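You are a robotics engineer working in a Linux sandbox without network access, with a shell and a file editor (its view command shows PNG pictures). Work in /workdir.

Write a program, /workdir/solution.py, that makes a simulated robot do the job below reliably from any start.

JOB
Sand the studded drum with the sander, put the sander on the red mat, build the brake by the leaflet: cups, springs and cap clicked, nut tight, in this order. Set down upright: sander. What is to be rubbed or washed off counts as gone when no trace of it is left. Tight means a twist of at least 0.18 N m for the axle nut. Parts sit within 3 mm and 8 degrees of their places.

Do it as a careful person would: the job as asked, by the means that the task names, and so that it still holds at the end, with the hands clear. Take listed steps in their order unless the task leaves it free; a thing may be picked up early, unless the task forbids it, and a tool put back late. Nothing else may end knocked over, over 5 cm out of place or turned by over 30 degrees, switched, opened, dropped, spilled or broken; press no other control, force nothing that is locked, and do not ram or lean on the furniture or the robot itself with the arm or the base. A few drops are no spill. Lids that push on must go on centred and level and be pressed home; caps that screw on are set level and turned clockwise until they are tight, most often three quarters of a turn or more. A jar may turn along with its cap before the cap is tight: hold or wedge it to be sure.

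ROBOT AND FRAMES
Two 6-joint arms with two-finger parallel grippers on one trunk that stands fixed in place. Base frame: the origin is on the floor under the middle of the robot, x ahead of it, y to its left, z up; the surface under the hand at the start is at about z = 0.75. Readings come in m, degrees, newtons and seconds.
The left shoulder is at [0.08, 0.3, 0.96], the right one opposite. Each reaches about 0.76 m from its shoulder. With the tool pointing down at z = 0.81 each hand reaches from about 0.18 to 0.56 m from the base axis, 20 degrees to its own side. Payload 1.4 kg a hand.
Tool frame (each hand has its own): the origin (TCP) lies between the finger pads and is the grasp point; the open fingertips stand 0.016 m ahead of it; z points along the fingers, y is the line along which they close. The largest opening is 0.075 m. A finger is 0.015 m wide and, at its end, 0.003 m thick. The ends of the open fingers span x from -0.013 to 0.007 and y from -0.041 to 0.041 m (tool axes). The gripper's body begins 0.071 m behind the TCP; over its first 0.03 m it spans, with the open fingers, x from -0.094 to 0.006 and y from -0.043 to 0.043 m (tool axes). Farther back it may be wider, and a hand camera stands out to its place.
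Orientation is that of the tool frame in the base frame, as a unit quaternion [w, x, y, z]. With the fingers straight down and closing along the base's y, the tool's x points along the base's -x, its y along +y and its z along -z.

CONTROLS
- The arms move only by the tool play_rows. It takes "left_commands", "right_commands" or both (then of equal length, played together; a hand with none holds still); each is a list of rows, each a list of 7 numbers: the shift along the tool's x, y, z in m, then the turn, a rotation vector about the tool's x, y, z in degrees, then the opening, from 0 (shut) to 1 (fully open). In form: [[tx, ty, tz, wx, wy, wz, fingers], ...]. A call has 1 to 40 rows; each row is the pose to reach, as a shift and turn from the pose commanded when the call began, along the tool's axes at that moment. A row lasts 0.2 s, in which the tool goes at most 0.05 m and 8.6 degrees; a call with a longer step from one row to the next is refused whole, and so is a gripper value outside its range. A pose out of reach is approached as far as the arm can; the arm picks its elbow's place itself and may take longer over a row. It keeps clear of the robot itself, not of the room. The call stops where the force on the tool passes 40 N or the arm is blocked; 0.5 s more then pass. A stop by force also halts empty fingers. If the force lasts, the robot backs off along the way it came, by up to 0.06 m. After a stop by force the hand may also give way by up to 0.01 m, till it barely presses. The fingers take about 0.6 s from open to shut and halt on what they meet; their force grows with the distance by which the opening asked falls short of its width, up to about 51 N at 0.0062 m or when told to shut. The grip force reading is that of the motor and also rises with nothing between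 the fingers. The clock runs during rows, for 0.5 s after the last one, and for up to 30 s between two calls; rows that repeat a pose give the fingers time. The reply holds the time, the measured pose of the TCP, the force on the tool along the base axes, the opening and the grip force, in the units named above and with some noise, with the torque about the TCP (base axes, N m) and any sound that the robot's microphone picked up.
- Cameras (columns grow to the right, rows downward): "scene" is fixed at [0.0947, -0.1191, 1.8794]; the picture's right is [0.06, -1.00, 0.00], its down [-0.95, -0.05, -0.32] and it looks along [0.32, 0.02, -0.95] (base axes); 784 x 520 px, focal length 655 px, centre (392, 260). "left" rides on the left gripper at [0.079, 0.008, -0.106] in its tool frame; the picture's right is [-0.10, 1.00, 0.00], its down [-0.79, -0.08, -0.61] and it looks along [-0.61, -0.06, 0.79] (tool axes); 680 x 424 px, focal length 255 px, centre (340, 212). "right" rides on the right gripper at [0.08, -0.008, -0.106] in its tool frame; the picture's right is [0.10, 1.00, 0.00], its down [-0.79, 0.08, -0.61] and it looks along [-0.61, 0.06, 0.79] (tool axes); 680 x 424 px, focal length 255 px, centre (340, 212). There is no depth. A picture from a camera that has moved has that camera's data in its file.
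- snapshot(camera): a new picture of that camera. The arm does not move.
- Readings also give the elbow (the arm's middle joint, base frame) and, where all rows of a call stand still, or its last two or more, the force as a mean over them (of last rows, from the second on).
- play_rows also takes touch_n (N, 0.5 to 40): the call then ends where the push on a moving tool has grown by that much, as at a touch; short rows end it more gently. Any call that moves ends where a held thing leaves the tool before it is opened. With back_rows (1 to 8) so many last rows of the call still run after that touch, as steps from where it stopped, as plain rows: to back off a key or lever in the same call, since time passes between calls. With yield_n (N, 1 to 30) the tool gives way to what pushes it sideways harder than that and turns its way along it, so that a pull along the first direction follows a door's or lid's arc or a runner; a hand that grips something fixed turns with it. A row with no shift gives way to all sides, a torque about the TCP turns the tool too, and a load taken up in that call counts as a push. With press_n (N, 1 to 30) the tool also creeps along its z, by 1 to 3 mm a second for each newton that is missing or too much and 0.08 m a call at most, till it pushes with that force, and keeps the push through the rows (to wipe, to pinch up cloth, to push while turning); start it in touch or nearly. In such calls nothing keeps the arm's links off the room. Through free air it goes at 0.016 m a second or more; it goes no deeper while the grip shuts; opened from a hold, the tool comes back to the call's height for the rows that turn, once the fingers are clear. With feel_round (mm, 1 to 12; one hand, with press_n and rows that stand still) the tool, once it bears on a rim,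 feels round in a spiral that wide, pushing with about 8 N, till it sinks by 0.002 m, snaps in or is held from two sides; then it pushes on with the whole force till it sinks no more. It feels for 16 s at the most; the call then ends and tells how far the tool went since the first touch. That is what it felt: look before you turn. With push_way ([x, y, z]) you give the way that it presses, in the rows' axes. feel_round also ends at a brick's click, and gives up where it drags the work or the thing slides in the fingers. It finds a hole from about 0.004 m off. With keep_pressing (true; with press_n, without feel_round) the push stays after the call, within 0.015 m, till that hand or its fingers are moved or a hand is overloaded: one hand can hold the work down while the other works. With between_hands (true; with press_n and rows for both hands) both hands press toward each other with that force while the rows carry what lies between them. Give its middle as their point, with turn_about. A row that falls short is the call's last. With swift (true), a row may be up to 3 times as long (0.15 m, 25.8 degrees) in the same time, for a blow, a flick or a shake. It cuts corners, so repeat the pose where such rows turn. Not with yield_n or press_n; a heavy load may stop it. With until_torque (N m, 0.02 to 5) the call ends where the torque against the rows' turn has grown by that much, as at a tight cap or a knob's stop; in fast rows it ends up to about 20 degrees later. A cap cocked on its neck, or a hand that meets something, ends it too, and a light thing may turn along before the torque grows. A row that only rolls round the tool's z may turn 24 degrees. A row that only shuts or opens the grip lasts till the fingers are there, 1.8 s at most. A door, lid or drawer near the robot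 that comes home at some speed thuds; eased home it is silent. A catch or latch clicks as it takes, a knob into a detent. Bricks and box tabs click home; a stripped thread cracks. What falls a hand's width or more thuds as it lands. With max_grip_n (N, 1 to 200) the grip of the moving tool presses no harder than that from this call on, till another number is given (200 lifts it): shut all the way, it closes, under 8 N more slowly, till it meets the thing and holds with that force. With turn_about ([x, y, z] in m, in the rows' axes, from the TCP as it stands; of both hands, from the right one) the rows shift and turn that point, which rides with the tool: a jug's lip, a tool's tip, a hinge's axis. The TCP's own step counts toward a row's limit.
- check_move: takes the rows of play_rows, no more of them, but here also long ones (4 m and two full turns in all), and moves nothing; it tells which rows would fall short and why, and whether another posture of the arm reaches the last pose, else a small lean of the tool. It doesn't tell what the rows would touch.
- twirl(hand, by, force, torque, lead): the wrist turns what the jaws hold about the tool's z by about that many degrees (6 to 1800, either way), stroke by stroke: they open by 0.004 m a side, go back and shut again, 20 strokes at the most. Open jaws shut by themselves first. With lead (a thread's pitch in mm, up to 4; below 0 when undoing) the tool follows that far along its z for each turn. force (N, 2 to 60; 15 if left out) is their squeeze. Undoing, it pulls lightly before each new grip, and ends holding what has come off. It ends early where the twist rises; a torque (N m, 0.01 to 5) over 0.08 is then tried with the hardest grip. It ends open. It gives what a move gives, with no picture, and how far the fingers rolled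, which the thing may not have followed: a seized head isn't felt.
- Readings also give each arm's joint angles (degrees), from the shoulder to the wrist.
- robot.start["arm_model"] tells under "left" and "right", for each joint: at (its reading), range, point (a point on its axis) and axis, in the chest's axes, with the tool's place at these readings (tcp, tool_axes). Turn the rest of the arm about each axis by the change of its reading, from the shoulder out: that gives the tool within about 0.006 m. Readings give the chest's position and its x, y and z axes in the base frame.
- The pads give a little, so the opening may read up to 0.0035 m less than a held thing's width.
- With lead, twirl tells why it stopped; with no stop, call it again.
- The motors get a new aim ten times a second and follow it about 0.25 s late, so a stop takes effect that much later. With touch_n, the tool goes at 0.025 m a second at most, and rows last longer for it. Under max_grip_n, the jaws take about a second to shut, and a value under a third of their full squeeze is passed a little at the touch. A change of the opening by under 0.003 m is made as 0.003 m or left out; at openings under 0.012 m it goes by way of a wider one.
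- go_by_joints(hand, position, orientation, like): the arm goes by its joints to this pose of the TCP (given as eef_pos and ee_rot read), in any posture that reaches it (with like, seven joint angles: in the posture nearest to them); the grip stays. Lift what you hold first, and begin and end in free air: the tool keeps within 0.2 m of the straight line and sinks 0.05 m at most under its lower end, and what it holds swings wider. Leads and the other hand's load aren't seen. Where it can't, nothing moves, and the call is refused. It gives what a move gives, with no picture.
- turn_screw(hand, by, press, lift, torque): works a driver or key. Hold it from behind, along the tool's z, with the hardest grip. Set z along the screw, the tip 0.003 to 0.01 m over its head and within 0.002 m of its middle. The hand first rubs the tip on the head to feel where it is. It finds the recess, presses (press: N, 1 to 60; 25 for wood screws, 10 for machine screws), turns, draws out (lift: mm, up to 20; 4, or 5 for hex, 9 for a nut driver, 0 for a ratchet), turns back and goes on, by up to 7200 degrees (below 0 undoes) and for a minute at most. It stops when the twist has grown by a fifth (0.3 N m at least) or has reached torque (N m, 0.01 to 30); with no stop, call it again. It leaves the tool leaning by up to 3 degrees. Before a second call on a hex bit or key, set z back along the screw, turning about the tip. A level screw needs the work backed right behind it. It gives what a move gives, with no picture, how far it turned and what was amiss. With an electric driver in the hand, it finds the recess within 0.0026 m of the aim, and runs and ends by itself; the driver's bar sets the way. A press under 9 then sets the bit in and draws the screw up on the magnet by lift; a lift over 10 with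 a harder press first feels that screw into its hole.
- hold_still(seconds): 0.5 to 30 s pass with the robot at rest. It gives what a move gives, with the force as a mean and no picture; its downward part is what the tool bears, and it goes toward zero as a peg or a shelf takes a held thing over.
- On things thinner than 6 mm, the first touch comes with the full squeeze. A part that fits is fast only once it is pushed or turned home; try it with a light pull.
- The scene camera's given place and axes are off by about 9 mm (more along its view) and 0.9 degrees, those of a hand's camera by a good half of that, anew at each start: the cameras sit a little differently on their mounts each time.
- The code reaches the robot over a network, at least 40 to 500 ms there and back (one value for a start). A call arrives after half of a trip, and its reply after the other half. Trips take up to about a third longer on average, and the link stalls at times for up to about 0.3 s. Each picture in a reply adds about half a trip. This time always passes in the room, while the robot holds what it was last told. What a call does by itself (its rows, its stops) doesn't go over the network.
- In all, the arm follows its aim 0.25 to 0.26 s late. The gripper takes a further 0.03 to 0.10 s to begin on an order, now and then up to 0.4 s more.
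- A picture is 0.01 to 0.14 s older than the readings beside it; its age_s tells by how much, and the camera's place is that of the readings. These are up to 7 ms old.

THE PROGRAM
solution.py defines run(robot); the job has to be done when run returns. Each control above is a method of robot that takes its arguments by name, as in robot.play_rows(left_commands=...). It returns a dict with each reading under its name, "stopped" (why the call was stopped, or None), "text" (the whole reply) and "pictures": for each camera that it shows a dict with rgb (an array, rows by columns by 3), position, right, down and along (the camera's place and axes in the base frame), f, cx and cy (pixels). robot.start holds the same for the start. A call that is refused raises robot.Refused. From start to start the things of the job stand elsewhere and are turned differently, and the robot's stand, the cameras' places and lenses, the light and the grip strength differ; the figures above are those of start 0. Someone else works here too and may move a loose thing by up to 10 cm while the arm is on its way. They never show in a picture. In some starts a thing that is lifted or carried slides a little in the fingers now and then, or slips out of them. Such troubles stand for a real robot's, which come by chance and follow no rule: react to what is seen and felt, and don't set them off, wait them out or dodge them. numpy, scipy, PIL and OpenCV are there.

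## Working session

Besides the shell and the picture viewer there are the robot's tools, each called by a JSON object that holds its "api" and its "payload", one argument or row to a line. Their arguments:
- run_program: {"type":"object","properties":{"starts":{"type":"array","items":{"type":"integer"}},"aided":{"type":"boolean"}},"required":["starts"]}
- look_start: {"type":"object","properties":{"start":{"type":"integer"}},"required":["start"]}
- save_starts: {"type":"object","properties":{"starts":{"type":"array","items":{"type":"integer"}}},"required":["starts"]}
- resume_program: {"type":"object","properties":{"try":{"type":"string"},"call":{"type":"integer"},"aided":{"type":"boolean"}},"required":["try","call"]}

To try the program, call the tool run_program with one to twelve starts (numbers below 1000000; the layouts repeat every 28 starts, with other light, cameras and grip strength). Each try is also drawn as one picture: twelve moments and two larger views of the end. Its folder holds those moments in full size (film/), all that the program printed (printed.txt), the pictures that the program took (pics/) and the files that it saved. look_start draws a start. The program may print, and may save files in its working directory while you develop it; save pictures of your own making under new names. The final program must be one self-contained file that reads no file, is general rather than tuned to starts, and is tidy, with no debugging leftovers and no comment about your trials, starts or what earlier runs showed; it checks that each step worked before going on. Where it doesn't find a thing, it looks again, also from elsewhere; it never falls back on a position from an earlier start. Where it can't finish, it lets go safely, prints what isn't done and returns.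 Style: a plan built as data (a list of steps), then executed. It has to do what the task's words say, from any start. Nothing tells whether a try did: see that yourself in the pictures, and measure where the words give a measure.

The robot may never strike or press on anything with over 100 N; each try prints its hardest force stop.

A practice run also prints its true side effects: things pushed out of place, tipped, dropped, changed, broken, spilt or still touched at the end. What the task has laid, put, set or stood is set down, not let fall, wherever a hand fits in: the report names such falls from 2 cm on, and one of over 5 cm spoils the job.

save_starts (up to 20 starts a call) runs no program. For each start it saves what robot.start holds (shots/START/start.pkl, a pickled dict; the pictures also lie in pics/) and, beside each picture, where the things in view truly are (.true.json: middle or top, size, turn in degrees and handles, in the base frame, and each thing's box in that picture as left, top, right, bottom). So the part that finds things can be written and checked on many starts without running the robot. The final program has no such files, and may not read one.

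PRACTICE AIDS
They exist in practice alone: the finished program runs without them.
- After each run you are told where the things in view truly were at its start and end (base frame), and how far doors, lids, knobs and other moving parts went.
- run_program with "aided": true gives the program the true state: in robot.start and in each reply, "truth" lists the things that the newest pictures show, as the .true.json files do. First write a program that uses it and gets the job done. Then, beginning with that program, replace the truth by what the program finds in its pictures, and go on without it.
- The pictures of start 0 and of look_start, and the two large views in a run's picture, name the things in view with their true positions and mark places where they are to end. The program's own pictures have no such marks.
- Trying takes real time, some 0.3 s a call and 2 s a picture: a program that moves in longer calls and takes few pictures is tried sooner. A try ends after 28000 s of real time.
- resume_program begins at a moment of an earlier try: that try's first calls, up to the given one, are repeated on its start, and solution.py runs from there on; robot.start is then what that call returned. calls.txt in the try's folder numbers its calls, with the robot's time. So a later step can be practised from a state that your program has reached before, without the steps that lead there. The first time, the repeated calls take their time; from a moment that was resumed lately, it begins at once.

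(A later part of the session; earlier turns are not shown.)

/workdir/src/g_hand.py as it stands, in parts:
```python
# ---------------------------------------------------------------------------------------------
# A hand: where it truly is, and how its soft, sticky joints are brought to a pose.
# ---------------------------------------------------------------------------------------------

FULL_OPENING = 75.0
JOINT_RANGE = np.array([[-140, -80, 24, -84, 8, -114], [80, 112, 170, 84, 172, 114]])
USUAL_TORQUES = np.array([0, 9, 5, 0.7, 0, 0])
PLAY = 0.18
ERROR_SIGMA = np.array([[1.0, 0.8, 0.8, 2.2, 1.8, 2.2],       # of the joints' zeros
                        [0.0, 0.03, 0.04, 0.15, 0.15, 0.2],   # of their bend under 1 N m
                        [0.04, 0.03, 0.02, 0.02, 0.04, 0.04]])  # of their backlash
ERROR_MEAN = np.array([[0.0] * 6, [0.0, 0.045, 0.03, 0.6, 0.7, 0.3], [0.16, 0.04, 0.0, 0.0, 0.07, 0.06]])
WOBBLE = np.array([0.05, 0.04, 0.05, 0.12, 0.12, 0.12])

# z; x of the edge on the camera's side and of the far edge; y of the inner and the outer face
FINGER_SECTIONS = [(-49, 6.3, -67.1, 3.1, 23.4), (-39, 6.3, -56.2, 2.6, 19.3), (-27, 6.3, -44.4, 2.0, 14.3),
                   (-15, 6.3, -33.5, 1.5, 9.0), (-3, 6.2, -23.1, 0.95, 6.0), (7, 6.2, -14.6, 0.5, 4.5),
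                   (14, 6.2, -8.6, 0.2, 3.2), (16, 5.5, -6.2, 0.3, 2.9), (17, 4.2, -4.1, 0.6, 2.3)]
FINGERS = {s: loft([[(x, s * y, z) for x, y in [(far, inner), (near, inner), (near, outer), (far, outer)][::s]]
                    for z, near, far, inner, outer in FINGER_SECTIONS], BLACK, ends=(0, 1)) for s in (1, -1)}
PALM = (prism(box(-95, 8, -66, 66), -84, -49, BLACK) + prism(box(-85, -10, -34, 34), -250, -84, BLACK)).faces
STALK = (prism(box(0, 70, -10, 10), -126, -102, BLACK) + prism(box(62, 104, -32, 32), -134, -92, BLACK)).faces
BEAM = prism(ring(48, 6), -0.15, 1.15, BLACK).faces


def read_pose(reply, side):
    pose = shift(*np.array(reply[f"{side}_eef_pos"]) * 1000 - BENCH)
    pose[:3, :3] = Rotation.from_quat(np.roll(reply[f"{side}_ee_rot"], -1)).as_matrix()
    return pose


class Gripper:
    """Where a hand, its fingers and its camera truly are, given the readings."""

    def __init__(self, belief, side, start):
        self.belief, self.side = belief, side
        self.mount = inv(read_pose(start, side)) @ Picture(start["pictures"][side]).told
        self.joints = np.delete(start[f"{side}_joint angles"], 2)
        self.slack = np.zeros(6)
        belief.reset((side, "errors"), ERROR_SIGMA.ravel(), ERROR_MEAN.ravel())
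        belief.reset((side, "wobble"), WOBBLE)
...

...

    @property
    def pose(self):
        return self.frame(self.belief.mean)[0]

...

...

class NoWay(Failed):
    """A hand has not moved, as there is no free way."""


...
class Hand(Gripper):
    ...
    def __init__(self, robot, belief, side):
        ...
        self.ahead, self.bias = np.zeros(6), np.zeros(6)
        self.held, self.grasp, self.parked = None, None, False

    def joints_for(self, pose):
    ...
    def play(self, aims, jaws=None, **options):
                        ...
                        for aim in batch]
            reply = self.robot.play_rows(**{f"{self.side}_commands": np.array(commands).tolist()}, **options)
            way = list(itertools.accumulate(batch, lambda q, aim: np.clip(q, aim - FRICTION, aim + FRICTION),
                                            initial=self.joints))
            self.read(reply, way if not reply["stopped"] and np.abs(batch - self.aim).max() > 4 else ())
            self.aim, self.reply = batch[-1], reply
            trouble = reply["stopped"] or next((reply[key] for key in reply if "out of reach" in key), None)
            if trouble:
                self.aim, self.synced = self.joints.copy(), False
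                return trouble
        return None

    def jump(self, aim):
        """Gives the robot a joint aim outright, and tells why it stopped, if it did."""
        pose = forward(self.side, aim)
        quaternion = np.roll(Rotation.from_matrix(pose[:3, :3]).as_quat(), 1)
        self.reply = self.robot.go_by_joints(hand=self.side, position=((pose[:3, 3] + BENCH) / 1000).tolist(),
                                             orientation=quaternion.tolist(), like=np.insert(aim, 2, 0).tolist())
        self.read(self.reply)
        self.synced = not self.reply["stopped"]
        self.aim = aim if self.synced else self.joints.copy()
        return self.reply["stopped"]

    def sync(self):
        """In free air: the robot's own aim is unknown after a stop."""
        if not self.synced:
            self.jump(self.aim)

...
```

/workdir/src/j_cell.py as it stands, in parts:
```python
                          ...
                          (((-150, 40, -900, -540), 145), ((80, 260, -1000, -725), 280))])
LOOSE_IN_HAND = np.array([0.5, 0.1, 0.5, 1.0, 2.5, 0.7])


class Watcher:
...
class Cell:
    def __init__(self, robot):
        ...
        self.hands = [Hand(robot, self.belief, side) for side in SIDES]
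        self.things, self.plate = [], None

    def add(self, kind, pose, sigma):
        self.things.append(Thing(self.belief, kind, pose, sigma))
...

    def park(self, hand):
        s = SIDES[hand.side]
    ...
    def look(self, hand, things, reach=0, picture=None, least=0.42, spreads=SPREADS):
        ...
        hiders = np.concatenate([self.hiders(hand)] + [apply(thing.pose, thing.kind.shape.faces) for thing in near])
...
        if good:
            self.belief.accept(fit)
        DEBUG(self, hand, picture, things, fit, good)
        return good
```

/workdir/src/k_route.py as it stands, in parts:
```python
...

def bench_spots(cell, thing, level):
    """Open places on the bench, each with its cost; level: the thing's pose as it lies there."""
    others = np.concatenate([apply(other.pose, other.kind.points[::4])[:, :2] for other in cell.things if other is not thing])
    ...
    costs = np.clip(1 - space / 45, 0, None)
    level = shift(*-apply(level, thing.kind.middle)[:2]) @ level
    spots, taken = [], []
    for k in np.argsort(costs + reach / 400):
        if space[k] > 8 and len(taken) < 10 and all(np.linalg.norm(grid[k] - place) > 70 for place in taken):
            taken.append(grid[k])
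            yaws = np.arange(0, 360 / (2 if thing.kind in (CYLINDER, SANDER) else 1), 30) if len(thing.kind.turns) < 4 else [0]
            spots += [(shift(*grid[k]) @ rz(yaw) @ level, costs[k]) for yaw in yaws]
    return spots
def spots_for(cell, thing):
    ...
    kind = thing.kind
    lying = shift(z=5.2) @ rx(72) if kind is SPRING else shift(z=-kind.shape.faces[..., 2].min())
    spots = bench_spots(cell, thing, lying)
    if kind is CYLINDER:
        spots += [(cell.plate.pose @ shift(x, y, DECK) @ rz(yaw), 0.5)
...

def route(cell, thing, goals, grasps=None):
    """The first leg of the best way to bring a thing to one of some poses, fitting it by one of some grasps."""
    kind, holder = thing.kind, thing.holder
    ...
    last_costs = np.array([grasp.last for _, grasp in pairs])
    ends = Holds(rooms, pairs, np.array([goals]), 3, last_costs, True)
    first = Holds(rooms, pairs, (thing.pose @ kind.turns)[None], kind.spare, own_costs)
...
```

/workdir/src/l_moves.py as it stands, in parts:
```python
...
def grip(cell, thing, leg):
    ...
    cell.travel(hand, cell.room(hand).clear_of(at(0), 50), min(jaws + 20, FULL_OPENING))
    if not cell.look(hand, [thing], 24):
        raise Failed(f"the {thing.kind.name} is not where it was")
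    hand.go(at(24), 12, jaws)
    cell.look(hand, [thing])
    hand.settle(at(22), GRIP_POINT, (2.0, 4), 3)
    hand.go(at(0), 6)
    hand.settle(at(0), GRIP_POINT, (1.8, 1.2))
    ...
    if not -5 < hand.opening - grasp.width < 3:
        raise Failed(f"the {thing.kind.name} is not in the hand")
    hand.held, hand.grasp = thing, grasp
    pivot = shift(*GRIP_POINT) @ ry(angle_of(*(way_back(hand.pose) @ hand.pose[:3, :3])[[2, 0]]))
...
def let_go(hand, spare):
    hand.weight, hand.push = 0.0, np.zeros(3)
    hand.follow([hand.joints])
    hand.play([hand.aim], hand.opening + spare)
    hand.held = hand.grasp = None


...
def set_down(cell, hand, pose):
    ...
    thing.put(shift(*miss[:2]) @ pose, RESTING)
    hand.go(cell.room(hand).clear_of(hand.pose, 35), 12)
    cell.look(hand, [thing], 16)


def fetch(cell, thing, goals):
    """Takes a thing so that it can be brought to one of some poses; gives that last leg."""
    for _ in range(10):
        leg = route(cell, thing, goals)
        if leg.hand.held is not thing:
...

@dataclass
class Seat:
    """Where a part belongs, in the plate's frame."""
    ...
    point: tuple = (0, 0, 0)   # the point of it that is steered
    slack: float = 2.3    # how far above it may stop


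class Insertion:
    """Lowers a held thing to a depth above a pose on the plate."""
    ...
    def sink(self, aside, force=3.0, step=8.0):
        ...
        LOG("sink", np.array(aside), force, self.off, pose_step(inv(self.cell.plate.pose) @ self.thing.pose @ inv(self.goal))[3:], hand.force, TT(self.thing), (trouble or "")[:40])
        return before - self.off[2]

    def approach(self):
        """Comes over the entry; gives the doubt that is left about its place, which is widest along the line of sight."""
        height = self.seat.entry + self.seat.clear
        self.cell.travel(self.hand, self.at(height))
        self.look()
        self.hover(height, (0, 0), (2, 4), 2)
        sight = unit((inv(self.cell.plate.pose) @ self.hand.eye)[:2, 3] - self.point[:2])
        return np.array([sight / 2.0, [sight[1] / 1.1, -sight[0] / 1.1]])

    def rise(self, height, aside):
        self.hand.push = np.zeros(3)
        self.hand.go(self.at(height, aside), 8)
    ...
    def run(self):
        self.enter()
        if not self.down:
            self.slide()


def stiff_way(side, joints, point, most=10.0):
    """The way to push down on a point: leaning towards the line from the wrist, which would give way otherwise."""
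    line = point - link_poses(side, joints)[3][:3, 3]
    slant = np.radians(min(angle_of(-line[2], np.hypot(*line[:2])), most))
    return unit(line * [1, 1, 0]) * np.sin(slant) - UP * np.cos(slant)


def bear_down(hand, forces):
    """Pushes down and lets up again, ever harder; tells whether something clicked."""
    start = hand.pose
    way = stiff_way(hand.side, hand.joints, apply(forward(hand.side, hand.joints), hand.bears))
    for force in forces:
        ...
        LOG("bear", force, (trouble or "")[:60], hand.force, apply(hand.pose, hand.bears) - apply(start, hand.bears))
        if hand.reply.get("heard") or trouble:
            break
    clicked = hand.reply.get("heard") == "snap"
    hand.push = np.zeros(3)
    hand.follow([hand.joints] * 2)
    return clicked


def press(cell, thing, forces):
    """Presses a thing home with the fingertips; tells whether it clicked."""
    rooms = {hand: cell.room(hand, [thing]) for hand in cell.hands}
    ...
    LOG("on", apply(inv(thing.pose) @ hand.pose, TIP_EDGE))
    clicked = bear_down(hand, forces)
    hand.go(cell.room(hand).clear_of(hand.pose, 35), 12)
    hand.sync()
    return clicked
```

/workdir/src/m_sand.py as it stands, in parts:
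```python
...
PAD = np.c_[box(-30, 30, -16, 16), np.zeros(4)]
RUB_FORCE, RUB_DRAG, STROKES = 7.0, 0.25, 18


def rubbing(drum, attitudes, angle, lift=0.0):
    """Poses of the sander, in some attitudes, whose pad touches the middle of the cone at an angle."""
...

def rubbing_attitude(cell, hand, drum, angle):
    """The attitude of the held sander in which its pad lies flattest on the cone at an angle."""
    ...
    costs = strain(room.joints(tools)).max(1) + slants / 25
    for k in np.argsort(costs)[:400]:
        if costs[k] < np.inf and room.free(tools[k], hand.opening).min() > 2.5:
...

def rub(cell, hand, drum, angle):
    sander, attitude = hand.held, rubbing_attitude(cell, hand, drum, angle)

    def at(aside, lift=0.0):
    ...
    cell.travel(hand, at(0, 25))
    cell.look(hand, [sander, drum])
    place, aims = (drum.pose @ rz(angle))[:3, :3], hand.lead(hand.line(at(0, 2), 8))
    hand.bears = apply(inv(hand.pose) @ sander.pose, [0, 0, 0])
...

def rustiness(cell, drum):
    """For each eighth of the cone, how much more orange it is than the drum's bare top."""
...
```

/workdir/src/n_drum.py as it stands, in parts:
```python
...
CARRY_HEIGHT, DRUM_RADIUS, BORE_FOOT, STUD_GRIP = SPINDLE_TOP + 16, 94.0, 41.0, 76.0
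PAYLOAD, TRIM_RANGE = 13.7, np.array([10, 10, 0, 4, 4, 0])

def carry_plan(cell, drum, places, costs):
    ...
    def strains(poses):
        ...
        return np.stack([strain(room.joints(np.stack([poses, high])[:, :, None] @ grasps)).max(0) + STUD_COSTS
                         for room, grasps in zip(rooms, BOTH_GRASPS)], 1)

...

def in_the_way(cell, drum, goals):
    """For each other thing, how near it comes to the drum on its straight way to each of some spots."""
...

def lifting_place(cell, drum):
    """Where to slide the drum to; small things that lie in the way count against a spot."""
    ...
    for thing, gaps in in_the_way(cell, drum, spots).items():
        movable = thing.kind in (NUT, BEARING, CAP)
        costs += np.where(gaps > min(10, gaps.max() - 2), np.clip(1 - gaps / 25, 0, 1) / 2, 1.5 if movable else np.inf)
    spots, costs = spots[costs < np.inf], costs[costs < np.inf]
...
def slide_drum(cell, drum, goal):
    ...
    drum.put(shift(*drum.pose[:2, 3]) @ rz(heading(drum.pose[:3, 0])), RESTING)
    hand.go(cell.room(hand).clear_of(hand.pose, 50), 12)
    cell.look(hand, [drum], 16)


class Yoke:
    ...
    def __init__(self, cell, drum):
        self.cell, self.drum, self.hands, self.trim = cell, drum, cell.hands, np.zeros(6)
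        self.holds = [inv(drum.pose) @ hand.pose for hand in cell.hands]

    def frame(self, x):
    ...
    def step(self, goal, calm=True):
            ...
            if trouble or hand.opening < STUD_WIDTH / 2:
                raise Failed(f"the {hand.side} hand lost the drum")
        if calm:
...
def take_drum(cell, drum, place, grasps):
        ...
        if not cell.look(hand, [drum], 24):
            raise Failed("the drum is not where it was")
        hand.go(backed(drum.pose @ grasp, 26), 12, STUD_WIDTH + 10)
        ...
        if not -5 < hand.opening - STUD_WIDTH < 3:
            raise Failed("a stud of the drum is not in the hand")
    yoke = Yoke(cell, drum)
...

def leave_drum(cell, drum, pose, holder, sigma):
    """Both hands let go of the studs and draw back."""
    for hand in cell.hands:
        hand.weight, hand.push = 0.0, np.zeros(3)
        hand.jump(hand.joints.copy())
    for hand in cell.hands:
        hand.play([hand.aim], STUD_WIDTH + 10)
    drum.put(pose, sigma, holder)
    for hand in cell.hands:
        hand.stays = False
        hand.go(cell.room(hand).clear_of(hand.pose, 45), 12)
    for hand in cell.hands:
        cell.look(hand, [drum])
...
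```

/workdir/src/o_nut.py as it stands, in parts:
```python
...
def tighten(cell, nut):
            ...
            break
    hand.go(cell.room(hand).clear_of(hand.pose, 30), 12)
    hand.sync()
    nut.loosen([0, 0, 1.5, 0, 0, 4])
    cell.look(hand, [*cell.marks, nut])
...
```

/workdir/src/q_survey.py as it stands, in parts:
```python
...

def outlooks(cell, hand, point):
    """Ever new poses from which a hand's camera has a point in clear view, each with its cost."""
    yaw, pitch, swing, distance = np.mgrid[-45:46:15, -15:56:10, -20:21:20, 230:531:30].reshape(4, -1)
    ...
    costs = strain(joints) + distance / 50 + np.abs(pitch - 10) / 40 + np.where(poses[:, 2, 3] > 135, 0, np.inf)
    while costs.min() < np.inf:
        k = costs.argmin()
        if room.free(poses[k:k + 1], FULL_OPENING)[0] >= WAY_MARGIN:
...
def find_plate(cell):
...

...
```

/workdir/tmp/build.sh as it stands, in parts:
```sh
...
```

```bash
cd /workdir && tmp/e <<'E'
import json
L=json.load(open('tmp/leaflets.json'))
for s in (2,7,11,13,14,15,17,18,24,27): L[str(s)]=[265,-40,0]
L.update({'8':[282,-81,5],'13':[279,3,3],'10':[291,-136,4],'1':[274,10,-2],'26':[272,-19,3],'5':[274,20,0],'9':[305,-30,5],'16':[272,-50,-3],'19':[261,-106,-13],'25':[269,-138,-7]})
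json.dump(L,open('tmp/leaflets.json','w'))

# --- hand: losses, clicks, refusals
sub('src/g_hand.py','''class NoWay(Failed):''','''class Lost(Failed):
    """A thing is not where it was thought to be."""

    def __init__(self, thing):
        super().__init__(f"the {thing.kind.name} is not where it should be")
        self.thing = thing


class NoWay(Failed):''')
sub('src/g_hand.py','''        self.held, self.grasp, self.parked = None, None, False
''','''        self.held, self.grasp, self.parked, self.clicks = None, None, False, 0
''')
sub('src/g_hand.py','''            reply = self.robot.play_rows(**{f"{self.side}_commands": np.array(commands).tolist()}, **options)
''','''            reply = self.call(self.robot.play_rows, **{f"{self.side}_commands": np.array(commands).tolist()}, **options)
''')
sub('src/g_hand.py','''            self.aim, self.reply = batch[-1], reply
''','''            self.aim = batch[-1]
''')
sub('src/g_hand.py','''                self.aim, self.synced = self.joints.copy(), False
                return trouble
        return None
''','''                self.aim, self.synced = self.joints.copy(), False
            self.check_hold()
            if trouble:
                return trouble
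        return None

    def call(self, control, **arguments):
        try:
            self.reply = control(**arguments)
        except self.robot.Refused as refusal:
            raise Failed(f"the {self.side} arm refused a move: {refusal}") from None
        self.clicks += "snap" in str(self.reply.get("heard"))
        return self.reply

    def check_hold(self):
        if self.held and (self.opening < max(self.grasp.width - 7, self.grasp.width / 3) or "left the tool" in str(self.reply["stopped"])):
            thing, self.held = self.held, None
            raise Lost(thing)
''')
sub('src/g_hand.py','''        self.reply = self.robot.go_by_joints(hand=self.side, position=((pose[:3, 3] + BENCH) / 1000).tolist(),
                                             orientation=quaternion.tolist(), like=np.insert(aim, 2, 0).tolist())
        self.read(self.reply)
''','''        self.read(self.call(self.robot.go_by_joints, hand=self.side, position=((pose[:3, 3] + BENCH) / 1000).tolist(),
                            orientation=quaternion.tolist(), like=np.insert(aim, 2, 0).tolist()))
''')
sub('src/g_hand.py','''        return self.reply["stopped"]

    def sync''','''        self.check_hold()
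        return self.reply["stopped"]

    def relax(self):
        """Stops pushing, and stays where it is."""
        self.push = np.zeros(3)
        self.follow([self.joints])

    def sync''')

# --- cell: slid things
cut('src/j_cell.py','        fit = self.belief.fit(picture','        if good:','''
        def fitted(things, reach):
            fit = self.belief.fit(picture, hand.camera, [thing.sight for thing in things] + hand.sights, hiders, reach, spreads)
            good = fit.surprise < 8 and all(score > least or count < 15 for score, count in zip(fit.scores, fit.counts))
            DEBUG(self, hand, picture, things, fit, good)
            return fit, good

        fit, good = fitted(things, reach)
        if not good and hand.held in things:
            hand.held.loosen(SLID_IN_HAND)
            fit, good = fitted(sorted(things, key=lambda thing: thing is not hand.held), 16)
''')
sub('src/j_cell.py','''        DEBUG(self, hand, picture, things, fit, good)
        return good
''','''        return good
''')
sub('src/j_cell.py','''2.5, 0.7])
''','''2.5, 0.7])
SLID_IN_HAND = np.array([3.0, 0.3, 3.0, 2.0, 8.0, 2.0])
''')
sub('src/j_cell.py','''        self.things, self.plate = [], None
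''','''        self.things, self.plate = [], None
        self.fitted, self.clicked = {}, set()   # the thing in each seat; the things that have clicked home
''')
sub('src/j_cell.py','''    @property
    def marks(self):''','''    def the(self, kind):
        return next(thing for thing in self.things if thing.kind is kind)

    @property
    def marks(self):''')
sub('src/j_cell.py','''    def park(self, hand):''','''    def back_off(self, hand, distance):
        hand.go(self.room(hand).clear_of(hand.pose, distance), 12)
        hand.sync()

    def park(self, hand):''')

# --- moves
sub('src/l_moves.py','''    if not cell.look(hand, [thing], 24):
        raise Failed(f"the {thing.kind.name} is not where it was")
    hand.go(at(24), 12, jaws)
    cell.look(hand, [thing])
''','''    if not cell.look(hand, [thing], 24):
        raise Lost(thing)
    hand.go(at(24), 12, jaws)
    if not cell.look(hand, [thing], 8):
        raise Lost(thing)
''')
sub('src/l_moves.py','''        raise Failed(f"the {thing.kind.name} is not in the hand")
''','''        hand.play([hand.aim], jaws)
        raise Lost(thing)
''')
sub('src/l_moves.py','''    hand.weight, hand.push = 0.0, np.zeros(3)
    hand.follow([hand.joints])
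    hand.play([hand.aim], hand.opening + spare)
    hand.held = hand.grasp = None
''','''    hand.weight, hand.held = 0.0, None
    hand.relax()
    hand.play([hand.aim], hand.opening + spare)
''')
sub('src/l_moves.py','''    hand.go(cell.room(hand).clear_of(hand.pose, 35), 12)
    cell.look(hand, [thing], 16)
''','''    cell.back_off(hand, 35)
    if not cell.look(hand, [thing], 16):
        raise Lost(thing)
''')
sub('src/l_moves.py','''@dataclass
class Seat:''','''def put_aside(cell, thing, allowed=lambda spot: True):
    """Sets a thing down on an open part of the bench."""
    spots = [spot for spot, _ in bench_spots(cell, thing, allowed)]
    if not spots:
        raise Failed(f"there is no room for the {thing.kind.name}")
    leg = fetch(cell, thing, (np.array(spots)[:, None] @ thing.kind.turns[::len(thing.kind.turns) // 12 + 1]).reshape(-1, 4, 4), False)
    set_down(cell, leg.hand, leg.target)


@dataclass(eq=False)
class Seat:''')
sub('src/l_moves.py','def fetch(cell, thing, goals):','def fetch(cell, thing, goals, fitting=True):')
sub('src/l_moves.py','route(cell, thing, goals)','route(cell, thing, goals, fitting)')
sub('src/l_moves.py','''    slack: float = 2.3    # how far above it may stop
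''','''    slack: float = 2.3    # how far above it may stop
    forces: tuple = ()    # with which it is pressed home
    clicks: bool = False
''')
sub('src/l_moves.py','''        self.enter()
        if not self.down:
            self.slide()
''','''        try:
            self.enter()
            if not self.down:
                self.slide()
        except (Lost, NoWay):
            raise
        except Failed:
            self.withdraw()
            raise

    def withdraw(self):
        self.rise(self.seat.entry + self.seat.clear, self.off[:2])
''')
sub('src/l_moves.py','''ever harder; tells whether something clicked."""
    start = hand.pose
''','''ever harder, till something clicks."""
    start, clicks = hand.pose, hand.clicks
''')
sub('src/l_moves.py','''        if hand.reply.get("heard") or trouble:
            break
    clicked = hand.reply.get("heard") == "snap"
    hand.push = np.zeros(3)
    hand.follow([hand.joints] * 2)
    return clicked
''','''        if hand.clicks > clicks or trouble:
            break
    hand.relax()
''')
sub('src/l_moves.py','with the fingertips; tells whether it clicked."""','with the fingertips."""')
sub('src/l_moves.py','''    clicked = bear_down(hand, forces)
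    hand.go(cell.room(hand).clear_of(hand.pose, 35), 12)
    hand.sync()
    return clicked
''','''    bear_down(hand, forces)
    cell.back_off(hand, 35)
    return hand
''')
sub('src/l_moves.py','''    """Presses a thing home with the fingertips."""''','''    """Presses a thing home with the fingertips of a hand, and gives that hand."""''')
sub('src/k_route.py','''def route(cell, thing, goals, grasps=None):
    """The first leg of the best way to bring a thing to one of some poses, fitting it by one of some grasps."""''','''def route(cell, thing, goals, fitting):
    """The first leg of the best way to bring a thing to one of some poses; fitting: they are seats, not rests."""''')
sub('src/k_route.py','np.array([goals]), 3, last_costs, True)','np.array([goals]), *((3, last_costs, True) if fitting else (kind.spare,)))')
sub('src/k_route.py','''def bench_spots(cell, thing, level):
    """Open places on the bench, each with its cost; level: the thing's pose as it lies there."""''','''def bench_spots(cell, thing, allowed=lambda spot: True):
    """Poses in which a thing can lie on an open part of the bench, each with its cost."""''')
sub('src/k_route.py','''    level = shift(*-apply(level, thing.kind.middle)[:2]) @ level
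''','')
sub('src/k_route.py','for place in taken):','for place in taken) and allowed(grid[k]):')
sub('src/k_route.py','rz(yaw) @ level, costs','rz(yaw) @ lying(thing.kind, 0), costs')
sub('src/k_route.py','''    lying = shift(z=5.2) @ rx(72) if kind is SPRING else shift(z=-kind.shape.faces[..., 2].min())
    spots = bench_spots(cell, thing, lying)
''','''    spots = bench_spots(cell, thing)
''')

# --- sanding
cut('src/m_sand.py','def rubbing_attitude','    room, grasp','''def rubbing_attitude(cell, hand, drum, angle, tried):
    """The attitude of the held sander, unlike some that were tried, in which its pad lies flattest on the cone at an angle."""
''')
sub('src/m_sand.py','''    for k in np.argsort(costs)[:400]:''','''    for attitude in tried:
        costs += 2 * np.exp(-np.square(attitudes - attitude).sum((1, 2)) / 0.5)
    for k in np.argsort(costs)[:400]:''')
sub('src/m_sand.py','''def rub(cell, hand, drum, angle):
    sander, attitude = hand.held, rubbing_attitude(cell, hand, drum, angle)
''','''def rub(cell, hand, drum, angle, tried):
    sander, attitude = hand.held, rubbing_attitude(cell, hand, drum, angle, tried)
    tried.append(attitude)
''')
sub('src/m_sand.py','''    cell.look(hand, [sander, drum])
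''','''    if not cell.look(hand, [drum, sander], 12):
        cell.travel(hand, next(outlooks(cell, hand, apply(drum.pose, DRUM.middle)))[1])
        if not cell.look(hand, [drum], 24):
            raise Lost(drum)
        cell.travel(hand, at(0, 25))
''')
sub('src/m_sand.py','''    hand.sync()

''','''    drum.loosen(RUBBED)
    hand.sync()

''')
sub('src/m_sand.py','''7.0, 0.25, 18
''','''7.0, 0.25, 18
RUBBED = np.array([1.5, 1.5, 0, 0, 0, 1.5])   # how far the drum may shift under a rub
RUSTY = 0.2
''')
cut('src/m_sand.py','def rustiness',None,'''def rustiness(cell, hand, drum):
    """For each eighth of the cone, how much more orange it is than the drum's bare top."""
    slant = CONE_MIDDLE + np.outer([-7, -3, 1, 5], CONE_DOWN)
    patches = apply(rz(np.add.outer(EIGHTHS, np.linspace(-15, 15, 9))), slant).reshape(8, -1, 3)
    normals, tints = apply(rz(EIGHTHS), [CONE_NORMAL]), []
    for _, pose in itertools.islice(outlooks(cell, hand, apply(drum.pose, [0, 0, 66]), 62), 6):
        cell.travel(hand, pose)
        picture = hand.snapshot()
        if not cell.look(hand, [drum], 20, picture):
            continue
        eye = inv(hand.eye)
        faces = np.concatenate([hand.body, *(apply(sight.frame(cell.belief.mean)[0], sight.shape.faces)
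                                             for sight in [*hand.sights, hand.held.sight, drum.sight])])

        def orange(points):
            seen = apply(eye @ drum.pose, points.reshape(-1, 3))
            red, _, blue = picture.sample(picture.project(seen)[None])[0].T
            shown = picture.shows(seen) & ~hidden(seen, apply(eye, faces), 4)
            return np.ma.array(np.log((red + 5) / (blue + 5)), mask=~shown).reshape(points.shape[:-1])

        tint = orange(patches) - np.ma.median(orange(np.c_[ring(41, 40), np.full(40, 66)]))
        tint[(unit(inv(eye @ drum.pose)[:3, 3] - patches) * normals).sum(-1) < 0.25] = np.ma.masked
        tints.append(tint)
        LOG("tint", np.ma.median(tint, 1).filled(np.nan).round(2).tolist(), tint.count(1).tolist())
        if np.ma.hstack(tints).count(1).min() >= 24:
            return np.ma.median(np.ma.hstack(tints), 1)
    raise Lost(drum)
''')
sub('src/q_survey.py','''def outlooks(cell, hand, point):
    """Ever new poses from which a hand's camera has a point in clear view, each with its cost."""''','''def outlooks(cell, hand, point, steepness=0):
    """Ever new poses from which a hand's camera has a point in clear view, rather from above some angle; each with its cost."""''')
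sub('src/q_survey.py','''    while costs.min() < np.inf:
        k = costs.argmin()
        if room''','''    costs += np.clip(steepness + np.degrees(np.arcsin(poses[:, 2, :3] @ SIGHT_LINE)), 0, None) / 5
    while costs.min() < np.inf:
        k = costs.argmin()
        if room''')

# --- drum
sub('src/n_drum.py','''    hand.go(cell.room(hand).clear_of(hand.pose, 50), 12)
    cell.look(hand, [drum], 16)
''','''    cell.back_off(hand, 50)
    if not cell.look(hand, [drum], 16):
        raise Lost(drum)
''')
sub('src/n_drum.py','raise Failed(f"the {hand.side} hand lost the drum")','raise Lost(self.drum)')
sub('src/n_drum.py','raise Failed("the drum is not where it was")','raise Lost(drum)')
sub('src/n_drum.py','raise Failed("a stud of the drum is not in the hand")','raise Lost(drum)')
sub('src/n_drum.py','''        return before - self.off[2]


def take_drum''','''        return before - self.off[2]

    def withdraw(self):
        """Takes the drum back to where it stood."""
        yoke = self.hand
        self.rise(self.off[2], self.off[:2])
        for pose in (self.at(CARRY_HEIGHT - DRUM_FOOT), shift(z=CARRY_HEIGHT) @ yoke.place, shift(z=15) @ yoke.place):
            yoke.go(pose)
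        yoke.go(shift(z=-2) @ yoke.place, 6)
        yoke.bear((7, 3, 0))


def take_drum''')
sub('src/n_drum.py','''        self.holds = [inv(drum.pose) @ hand.pose for hand in cell.hands]
''','''        self.place, self.holds = drum.pose, [inv(drum.pose) @ hand.pose for hand in cell.hands]
''')
cut('src/n_drum.py','def leave_drum',None,'''def leave_drum(cell, drum, pose, holder, sigma):
    """The hands let go of the studs and draw back."""
    hands = [hand for hand in cell.hands if hand.stays]
    for hand in hands:
        hand.weight, hand.push, hand.stays = 0.0, np.zeros(3), False
        hand.jump(hand.joints.copy())
    for hand in hands:
        hand.play([hand.aim], STUD_WIDTH + 10)
    drum.put(pose, sigma, holder)
    for hand in hands:
        cell.back_off(hand, 45)
''')
sub('src/o_nut.py','''    hand.go(cell.room(hand).clear_of(hand.pose, 30), 12)
    hand.sync()
''','''    cell.back_off(hand, 30)
''')

open('src/r_job.py','w').write('''

# ---------------------------------------------------------------------------------------------
# The steps of the job. Each can be begun again after a mishap, and checks its own result.
# ---------------------------------------------------------------------------------------------

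JUST_SEATED = np.array([1.0, 1.0, 1.5, 1.5, 1.5, 1.5])
ASTRAY = np.array([5.0, 5.0, 5.0, 8.0, 8.0, 8.0])


def sand_drum(cell):
    drum, rusty, tried = cell.the(DRUM), EIGHTHS, {angle: [] for angle in EIGHTHS}
    outward = heading(drum.pose[:3, 3] - shoulder(nearer_hand(cell, drum).side))
    hand = fetch(cell, cell.the(SANDER), shift(*drum.pose[:2, 3], 100) @ rz(outward) @ spins(4)).hand
    for _ in range(6):
        rusty = EIGHTHS[rustiness(cell, hand, drum) > RUSTY]
        if not len(rusty):
            return
        for angle in rusty:
            with contextlib.suppress(NoWay):
                rub(cell, hand, drum, angle, tried[angle])
    raise Failed("some rust is left on the drum")


def put_sander_on_mat(cell):
    sander, mat = cell.the(SANDER), cell.the(MAT)
    leg = fetch(cell, sander, mat.pose @ shift(z=5) @ spins(24), False)
    place = inv(mat.pose) @ leg.target
    cell.travel(leg.hand, tool_for(leg.hand, shift(z=70) @ leg.target))
    if not cell.look(leg.hand, [mat], 24):
        raise Lost(mat)
    set_down(cell, leg.hand, mat.pose @ place)
    if np.linalg.norm((sander.pose - mat.pose)[:2, 3]) > 15:
        raise Failed("the sander is not on the mat")


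def off_seat(cell, thing):
    """How far a fitted thing is from its seat: sideways, in height and in tilt."""
    off = pose_step(inv(cell.plate.pose @ thing.base) @ thing.pose @ shift(*thing.kind.middle))
    return np.array([np.hypot(*off[:2] - thing.kind.middle[:2]), off[2] - thing.kind.middle[2], np.hypot(*off[3:5])])


def sits(cell, hand, thing, seat):
    """Whether a thing is in its seat; where one picture leaves doubt, others are taken from other sides."""
    limits = [3.0, seat.slack + 0.7, 8.0 if thing.kind is not SPRING else 30.0]
    poses = itertools.islice(outlooks(cell, hand, apply(thing.pose, thing.kind.middle)), 3)
    seen = cell.look(hand, [*cell.marks, thing] if thing.kind is not DRUM else [thing])
    LOG("sits", seen, off_seat(cell, thing), TT(thing))
    if seen and (off_seat(cell, thing) < limits).all():
        return True
    thing.loosen(ASTRAY)
    for _, pose in poses:
        cell.travel(hand, pose)
        seen = cell.look(hand, list({*cell.marks, thing}))
        LOG("sits", seen, off_seat(cell, thing), TT(thing))
    return seen and (off_seat(cell, thing) < limits).all()


def insert(cell, seat):
    """Brings a loose part to its seat and lets it go there; gives the hand that did it."""
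    loose = [thing for thing in cell.things if thing.kind is seat.kind and thing not in cell.fitted.values()]
    thing = min(loose, key=lambda thing: (not thing.holder, np.linalg.norm((thing.pose - cell.the(DRUM).pose)[:2, 3])))
    leg = fetch(cell, thing, cell.plate.pose @ seat.poses)
    hand, goal, clicks = leg.hand, inv(cell.plate.pose) @ leg.target, leg.hand.clicks
    Insertion(cell, thing, seat, goal, leg.grasp.above).run()
    centred = np.hypot(*apply(leg.grasp.pose, GRIP_POINT)[:2]) < 9
    if seat.forces and centred and hand.clicks == clicks and not (seat.clicks and leg.grasp.above):
        bear_down(hand, seat.forces[:3])
    if hand.clicks > clicks:
        cell.clicked.add(thing)
    height = (inv(cell.plate.pose @ goal) @ thing.pose)[2, 3]
    let_go(hand, seat.spare)
    cell.fitted[seat] = thing
    thing.put(goal, JUST_SEATED + [0, 0, max(height, 0), 5 * (seat.kind is SPRING), 0, 0], cell.plate)
    cell.back_off(hand, 40)
    return hand


def fit(cell, seat):
    hand = insert(cell, seat) if seat not in cell.fitted else nearer_hand(cell, cell.plate)
    thing = cell.fitted[seat]
    for _ in range(0 if not seat.forces else 3 if seat.clicks else 1):
        if thing not in cell.clicked:
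            cell.look(hand, [*cell.marks, thing])
            clicks = sum(each.clicks for each in cell.hands)
            hand = press(cell, thing, seat.forces)
            thing.put(thing.base, JUST_SEATED + [0, 0, 0, 5 * (seat.kind is SPRING), 0, 0], cell.plate)
            if sum(each.clicks for each in cell.hands) > clicks:
                cell.clicked.add(thing)
    if seat.clicks and thing in cell.clicked:
        cell.look(hand, [*cell.marks, thing])
    elif not sits(cell, hand, thing, seat):
        del cell.fitted[seat]
        raise Failed(f"the {thing.kind.name} is not in its seat")
    elif seat.clicks:
        raise Failed(f"the {thing.kind.name} has not clicked")


def bring_drum_near(cell, drum):
    goal = lifting_place(cell, drum)
    for thing, gap in in_the_way(cell, drum, goal[None, :2, 3]).items():
        if gap[0] < 10 and thing.kind in MOVABLE:
            put_aside(cell, thing, lambda spot: path_gaps(drum, goal[None, :2, 3], spot[None])[0] > 55)
    slide_drum(cell, drum, goal)


def fit_drum(cell, seat):
    drum = cell.the(DRUM)
    for _ in range(4):
        plan = carry_plan(cell, drum, drum.pose @ DRUM.turns, np.zeros(4))
        if plan:
            break
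        bring_drum_near(cell, drum)
    else:
        raise Failed("the drum cannot be brought within reach of both hands")
    place, grasps, goal = plan
    goal = inv(cell.plate.pose) @ goal
    try:
        yoke = take_drum(cell, drum, place, grasps)
        yoke.bear((5, 9, 11))
        yoke.settle(shift(z=25) @ yoke.place, (8, 6, 2), 10)
        Lowering(cell, drum, seat, goal).run()
        yoke.bear((7, 3, 0))
    except Failed:
        leave_drum(cell, drum, shift(*drum.pose[:2, 3]) @ rz(heading(drum.pose[:3, 0])), None, JUST_FOUND)
        raise
    turned = rz(heading((inv(cell.plate.pose @ goal) @ drum.pose)[:3, 0]))
    leave_drum(cell, drum, goal @ turned, cell.plate, [0.5, 0.5, 1.5, 0.3, 0.3, 3])
    cell.fitted[seat] = drum
    cell.look(cell.hands[0], [drum])
    if not sits(cell, cell.hands[1], drum, seat):
        raise Failed("the drum is not in its seat")


def tighten_nut(cell):
    tighten(cell, cell.the(NUT))


# ---------------------------------------------------------------------------------------------
# The plan, and its execution.
# ---------------------------------------------------------------------------------------------

ANY_WAY, ACROSS = spins(24), rz([90, -90])
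CLICK = {"forces": (14, 20, 25, 30), "clicks": True}


@dataclass
class Step:
    words: str
    action: object
    seat: Seat = None

    def do(self, cell):
        self.action(cell, *[self.seat] if self.seat else [])


PLAN = [
    Step("find the things", survey),
    Step("sand the drum", sand_drum),
    Step("put the sander on the red mat", put_sander_on_mat),
    Step("set the wheel cylinder in its pocket", fit, Seat(CYLINDER, shift(POCKET, 0, DECK) @ ACROSS, 4.2)),
    *(Step(f"lay the {kind.name} on its pins", fit, Seat(kind, shift(z=SHOE_WEB)[None], 11, point=(0, side * HOLD_DOWN[1], 0)))
      for kind, side in ((RIGHT_SHOE, -1), (LEFT_SHOE, 1))),
    *(Step(f"click the {name} cup on", fit, Seat(CUP, shift(0, side * HOLD_DOWN[1], SHOE_WEB + 2.1) @ ANY_WAY, 8.3, slack=4, **CLICK))
      for name, side in (("right", -1), ("left", 1))),
    *(Step(f"click the {name} spring in", fit,
           Seat(SPRING, shift(side * SPRING_HOLE[0], 0, SHOE_WEB + 7.3) @ ACROSS, 7.5, point=(0, 0, -13), slack=4, **CLICK))
      for name, side in (("far", 1), ("near", -1))),
    Step("slide the inner bearing down the spindle", fit, Seat(BEARING, shift(z=COLLAR_TOP) @ ANY_WAY, SHOULDER_TOP - COLLAR_TOP, 32)),
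    Step("slide the spacer down the spindle", fit, Seat(SPACER, shift(z=COLLAR_TOP + 12) @ ANY_WAY, SHOULDER_TOP - COLLAR_TOP - 12, 32)),
    Step("lower the drum over the shoes", fit_drum, Seat(DRUM, shift(z=DRUM_FOOT) @ ANY_WAY, 44, 85, (0, 0, 40))),
    Step("press the outer bearing into the hub", fit, Seat(BEARING, shift(z=127) @ ANY_WAY, 11.5, 32, forces=(10, 18, 25, 28), spare=8)),
    Step("lay the washer on", fit, Seat(WASHER, shift(z=139) @ ANY_WAY, 17.4, 15, spare=8)),
    Step("set the nut on the spindle", fit, Seat(NUT, shift(z=NUT_START) @ ANY_WAY, 5.4, spare=8)),
    Step("tighten the nut", tighten_nut),
    Step("click the cap on", fit, Seat(CAP, shift(z=133) @ ANY_WAY, 6, 35, spare=8, **CLICK)),
]
ATTEMPTS = 5


def recover(cell, failure):
    """Frees the hands, finds what was lost, and sets down what is held."""
    for hand in cell.hands:
        if not hand.parked:
            hand.weight *= bool(hand.held)
            hand.relax()
            if not hand.held and hand.jaws == 0:
                hand.play([hand.aim], hand.opening + 10)
            cell.back_off(hand, 40)
    if isinstance(failure, Lost):
        thing = failure.thing
        cell.things.remove(thing)
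        try:
            seek(cell, [thing.kind], [apply(thing.pose, thing.kind.middle) * [1, 1, 0]])
        except Failed:
            cell.things.append(thing)
            raise
    else:
        for hand in cell.hands:
            if hand.held:
                put_aside(cell, hand.held)


def carry_out(cell, step):
    """Does a step, beginning it again after a mishap; raises Failed if it cannot be done."""
    failure = None
    for _ in range(ATTEMPTS):
        try:
            if failure:
                recover(cell, failure)
            return step.do(cell)
        except Failed as error:
            failure = error
            print(f"{step.words}: {failure}")
            LOG("FAILED", step.words, failure, WHERE())
    raise failure


def run(robot):
    cell = Cell(robot)
    for number, step in enumerate(PLAN):
        try:
            carry_out(cell, step)
        except Failed:
            with contextlib.suppress(Failed):
                recover(cell, None)
            print("Not done:", "; ".join(step.words for step in PLAN[number:]))
            break
    else:
        print("The job is done.")
    with contextlib.suppress(Failed):
        cell.park_all()
''')
sub('src/l_moves.py','''    clicks: bool = False
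''','''    clicks: bool = False
    spare: float = 5.0    # how far the jaws open to let it go
''')
sub('src/q_survey.py','''    nearer = min(cell.hands, key=lambda hand: np.linalg.norm(cell.plate.pose[:3, 3] - shoulder(hand.side)))
''','''    nearer = nearer_hand(cell, cell.plate)
''')
sub('src/q_survey.py','''def survey(cell):
''','''def nearer_hand(cell, thing):
    return min(cell.hands, key=lambda hand: np.linalg.norm(thing.pose[:3, 3] - shoulder(hand.side)))


def survey(cell):
    cell.things, cell.plate = [], None
''')
cut('src/n_drum.py','def in_the_way','def lifting_place','''def path_gaps(drum, goals, points):
    """How near some points come to the drum on its straight way to each of some spots."""
    ways, points = goals - drum.pose[:2, 3], points - drum.pose[:2, 3]
    shares = np.clip(ways @ points.T / np.maximum(np.square(ways).sum(1, keepdims=True), 1), 0, 1)
    return np.linalg.norm(points - shares[..., None] * ways[:, None], axis=2).min(1) - DRUM_RADIUS


def in_the_way(cell, drum, goals):
    return {thing: path_gaps(drum, goals, apply(thing.pose, thing.kind.points[::len(thing.kind.points) // 400 + 1])[:, :2])
            for thing in cell.things if thing is not drum and not thing.holder}


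''')
sub('src/n_drum.py','''        movable = thing.kind in (NUT, BEARING, CAP)
''','')
sub('src/n_drum.py','1.5 if movable else','1.5 if thing.kind in MOVABLE else')
sub('src/n_drum.py','PAYLOAD, TRIM_RANGE =','MOVABLE = (NUT, BEARING, CAP)\nPAYLOAD, TRIM_RANGE =')
sub('tmp/harness.py','def TT(th):','''def WHERE(): return ' '.join(f'{f.name}:{f.lineno}' for f in _tb.extract_tb(__import__('sys').exc_info()[2])[2:])
def TT(th):''')
open('tmp/build.sh','w').write('#!/bin/bash\ncd /workdir; cat src/[a-z]_*.py tmp/harness.py "$@" > solution.py\n')
open('tmp/dry2.py','w').write('''"""kinematic dry run of the whole plan: python tmp/dry2.py starts [first step] [v]"""
from off import *
import traceback
V='v' in sys.argv; MSG=[]
def L(*a):
    if a and a[0]=='route': MSG.append(f"{a[2]:.0f}"+"'"*((len(a)-6)//2))
    if a and a[0] in('carry plan','spanner','press'): MSG.append(f"{a[0][:2]}{a[1]:.0f}")
    if V and a[0] not in('y','sink','turn','bear','slide'): LOG(*a)
tools.LOG=L; tools.TT=lambda t:''; tools.WHERE=lambda:''
def rest(h,aim):
    q=h.joints.copy()
    for _ in range(12): q=aim-h.ahead-h.bias+h.burden(q)/STIFFNESS
    h.joints=q; h.terms=h.error_terms(q,h.slack); h.aim=aim; h.reply={'stopped':None}
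def play(h,aims,jaws=None,**o):
    if jaws is not None:
        h.jaws=float(np.clip(jaws,0,75)); fr=sys._getframe(1).f_locals
        h.opening=(21 if 'nut' in fr else getattr(fr['grasp'],'width',9.2)-1) if jaws==0 and ('grasp' in fr or 'nut' in fr) else h.jaws
    if sys._getframe(1).f_code.co_name=='bear_down': h.clicks+=1
    if 'until_torque' in o: h.torque=np.array([0,0,h.torque[2]+.3]); next(t for t in CELL.things if t.kind is NUT).base[2,3]=142
    rest(h,aims[-1])
Hand.play=play; Hand.read=lambda h,r,way=(): Gripper.read(h,r,way) if 'left_opening' in r else None; Hand.sync=lambda h:None; Hand.jump=lambda h,a: rest(h,a); Hand.snapshot=Watcher.snapshot=lambda h:None
Cell.look=lambda *a,**k: True
def rn(cell,hand,drum):
    for _,p in itertools.islice(outlooks(cell,hand,apply(drum.pose,[0,0,66]),62),2): cell.travel(hand,p)
    cell.n=getattr(cell,'n',0)+1; return np.full(8,cell.n==1)
tools.rustiness=rn
def dry(s,steps):
    global CELL
    CELL=cell=offline(s); cell.robot=NS(hold_still=lambda **k:{}); o=[]; t0=time.time()
    for h in cell.hands: h.go(shift(z=50)@h.pose@ry(-15))
    cell.park_all()
    for k,step in enumerate(PLAN):
        if k==0: continue
        MSG.clear()
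        if V: print('--',k,step.words)
        try:
            if k in steps: step.do(cell); o.append(f"{k}:"+'/'.join(MSG[:1]+[m for m in MSG if m[0]>'9'])); continue
            if k>max(steps): break
        except Exception as e:
            o.append(f"{k}:FAIL({str(e)[:45]} {' '.join(f.name for f in traceback.extract_tb(e.__traceback__)[3:6])})")
            if V: traceback.print_exc()
        for h in cell.hands:
            if h.held: h.held.put(shift(0,2000),[1]*6); h.held=None
            h.stays=False; h.push=np.zeros(3); h.weight=0; h.joints=h.aim=h.joints_for(tool_pose([260,SIDES[h.side]*580,220],SIDES[h.side]*55,28)); h.parked=True
        if k==2: cell.the(SANDER).put(cell.the(MAT).pose@shift(z=5),[1]*6)
        if step.seat and step.seat not in cell.fitted:
            c=[t for t in cell.things if t.kind is step.seat.kind and t not in cell.fitted.values()]
            if c: th=max(c,key=lambda t:t.pose[1,3]>1500); th.put(step.seat.poses[0].copy(),[1]*6,cell.plate); cell.fitted[step.seat]=th
    if __name__=='__main__': print(s,*o,f'{time.time()-t0:.0f}s',flush=True)
    return cell
if __name__=='__main__':
    for s in eval(sys.argv[1]): dry(s,eval(sys.argv[2]) if len(sys.argv)>2 else range(18))
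''')
E
export OMP_NUM_THREADS=1; python tmp/dry2.py "[24]" "range(18)"
```

```text
24 1:0 2:0 3:4' 4:0 5:0 6:4/pr1 7:2 8:7'/pr5 9:6' 10:-0 11:0 12:ca4/ca4/ca4 13:1 14:1 15:-0 16:sp0/sp0 17:0 60s
```

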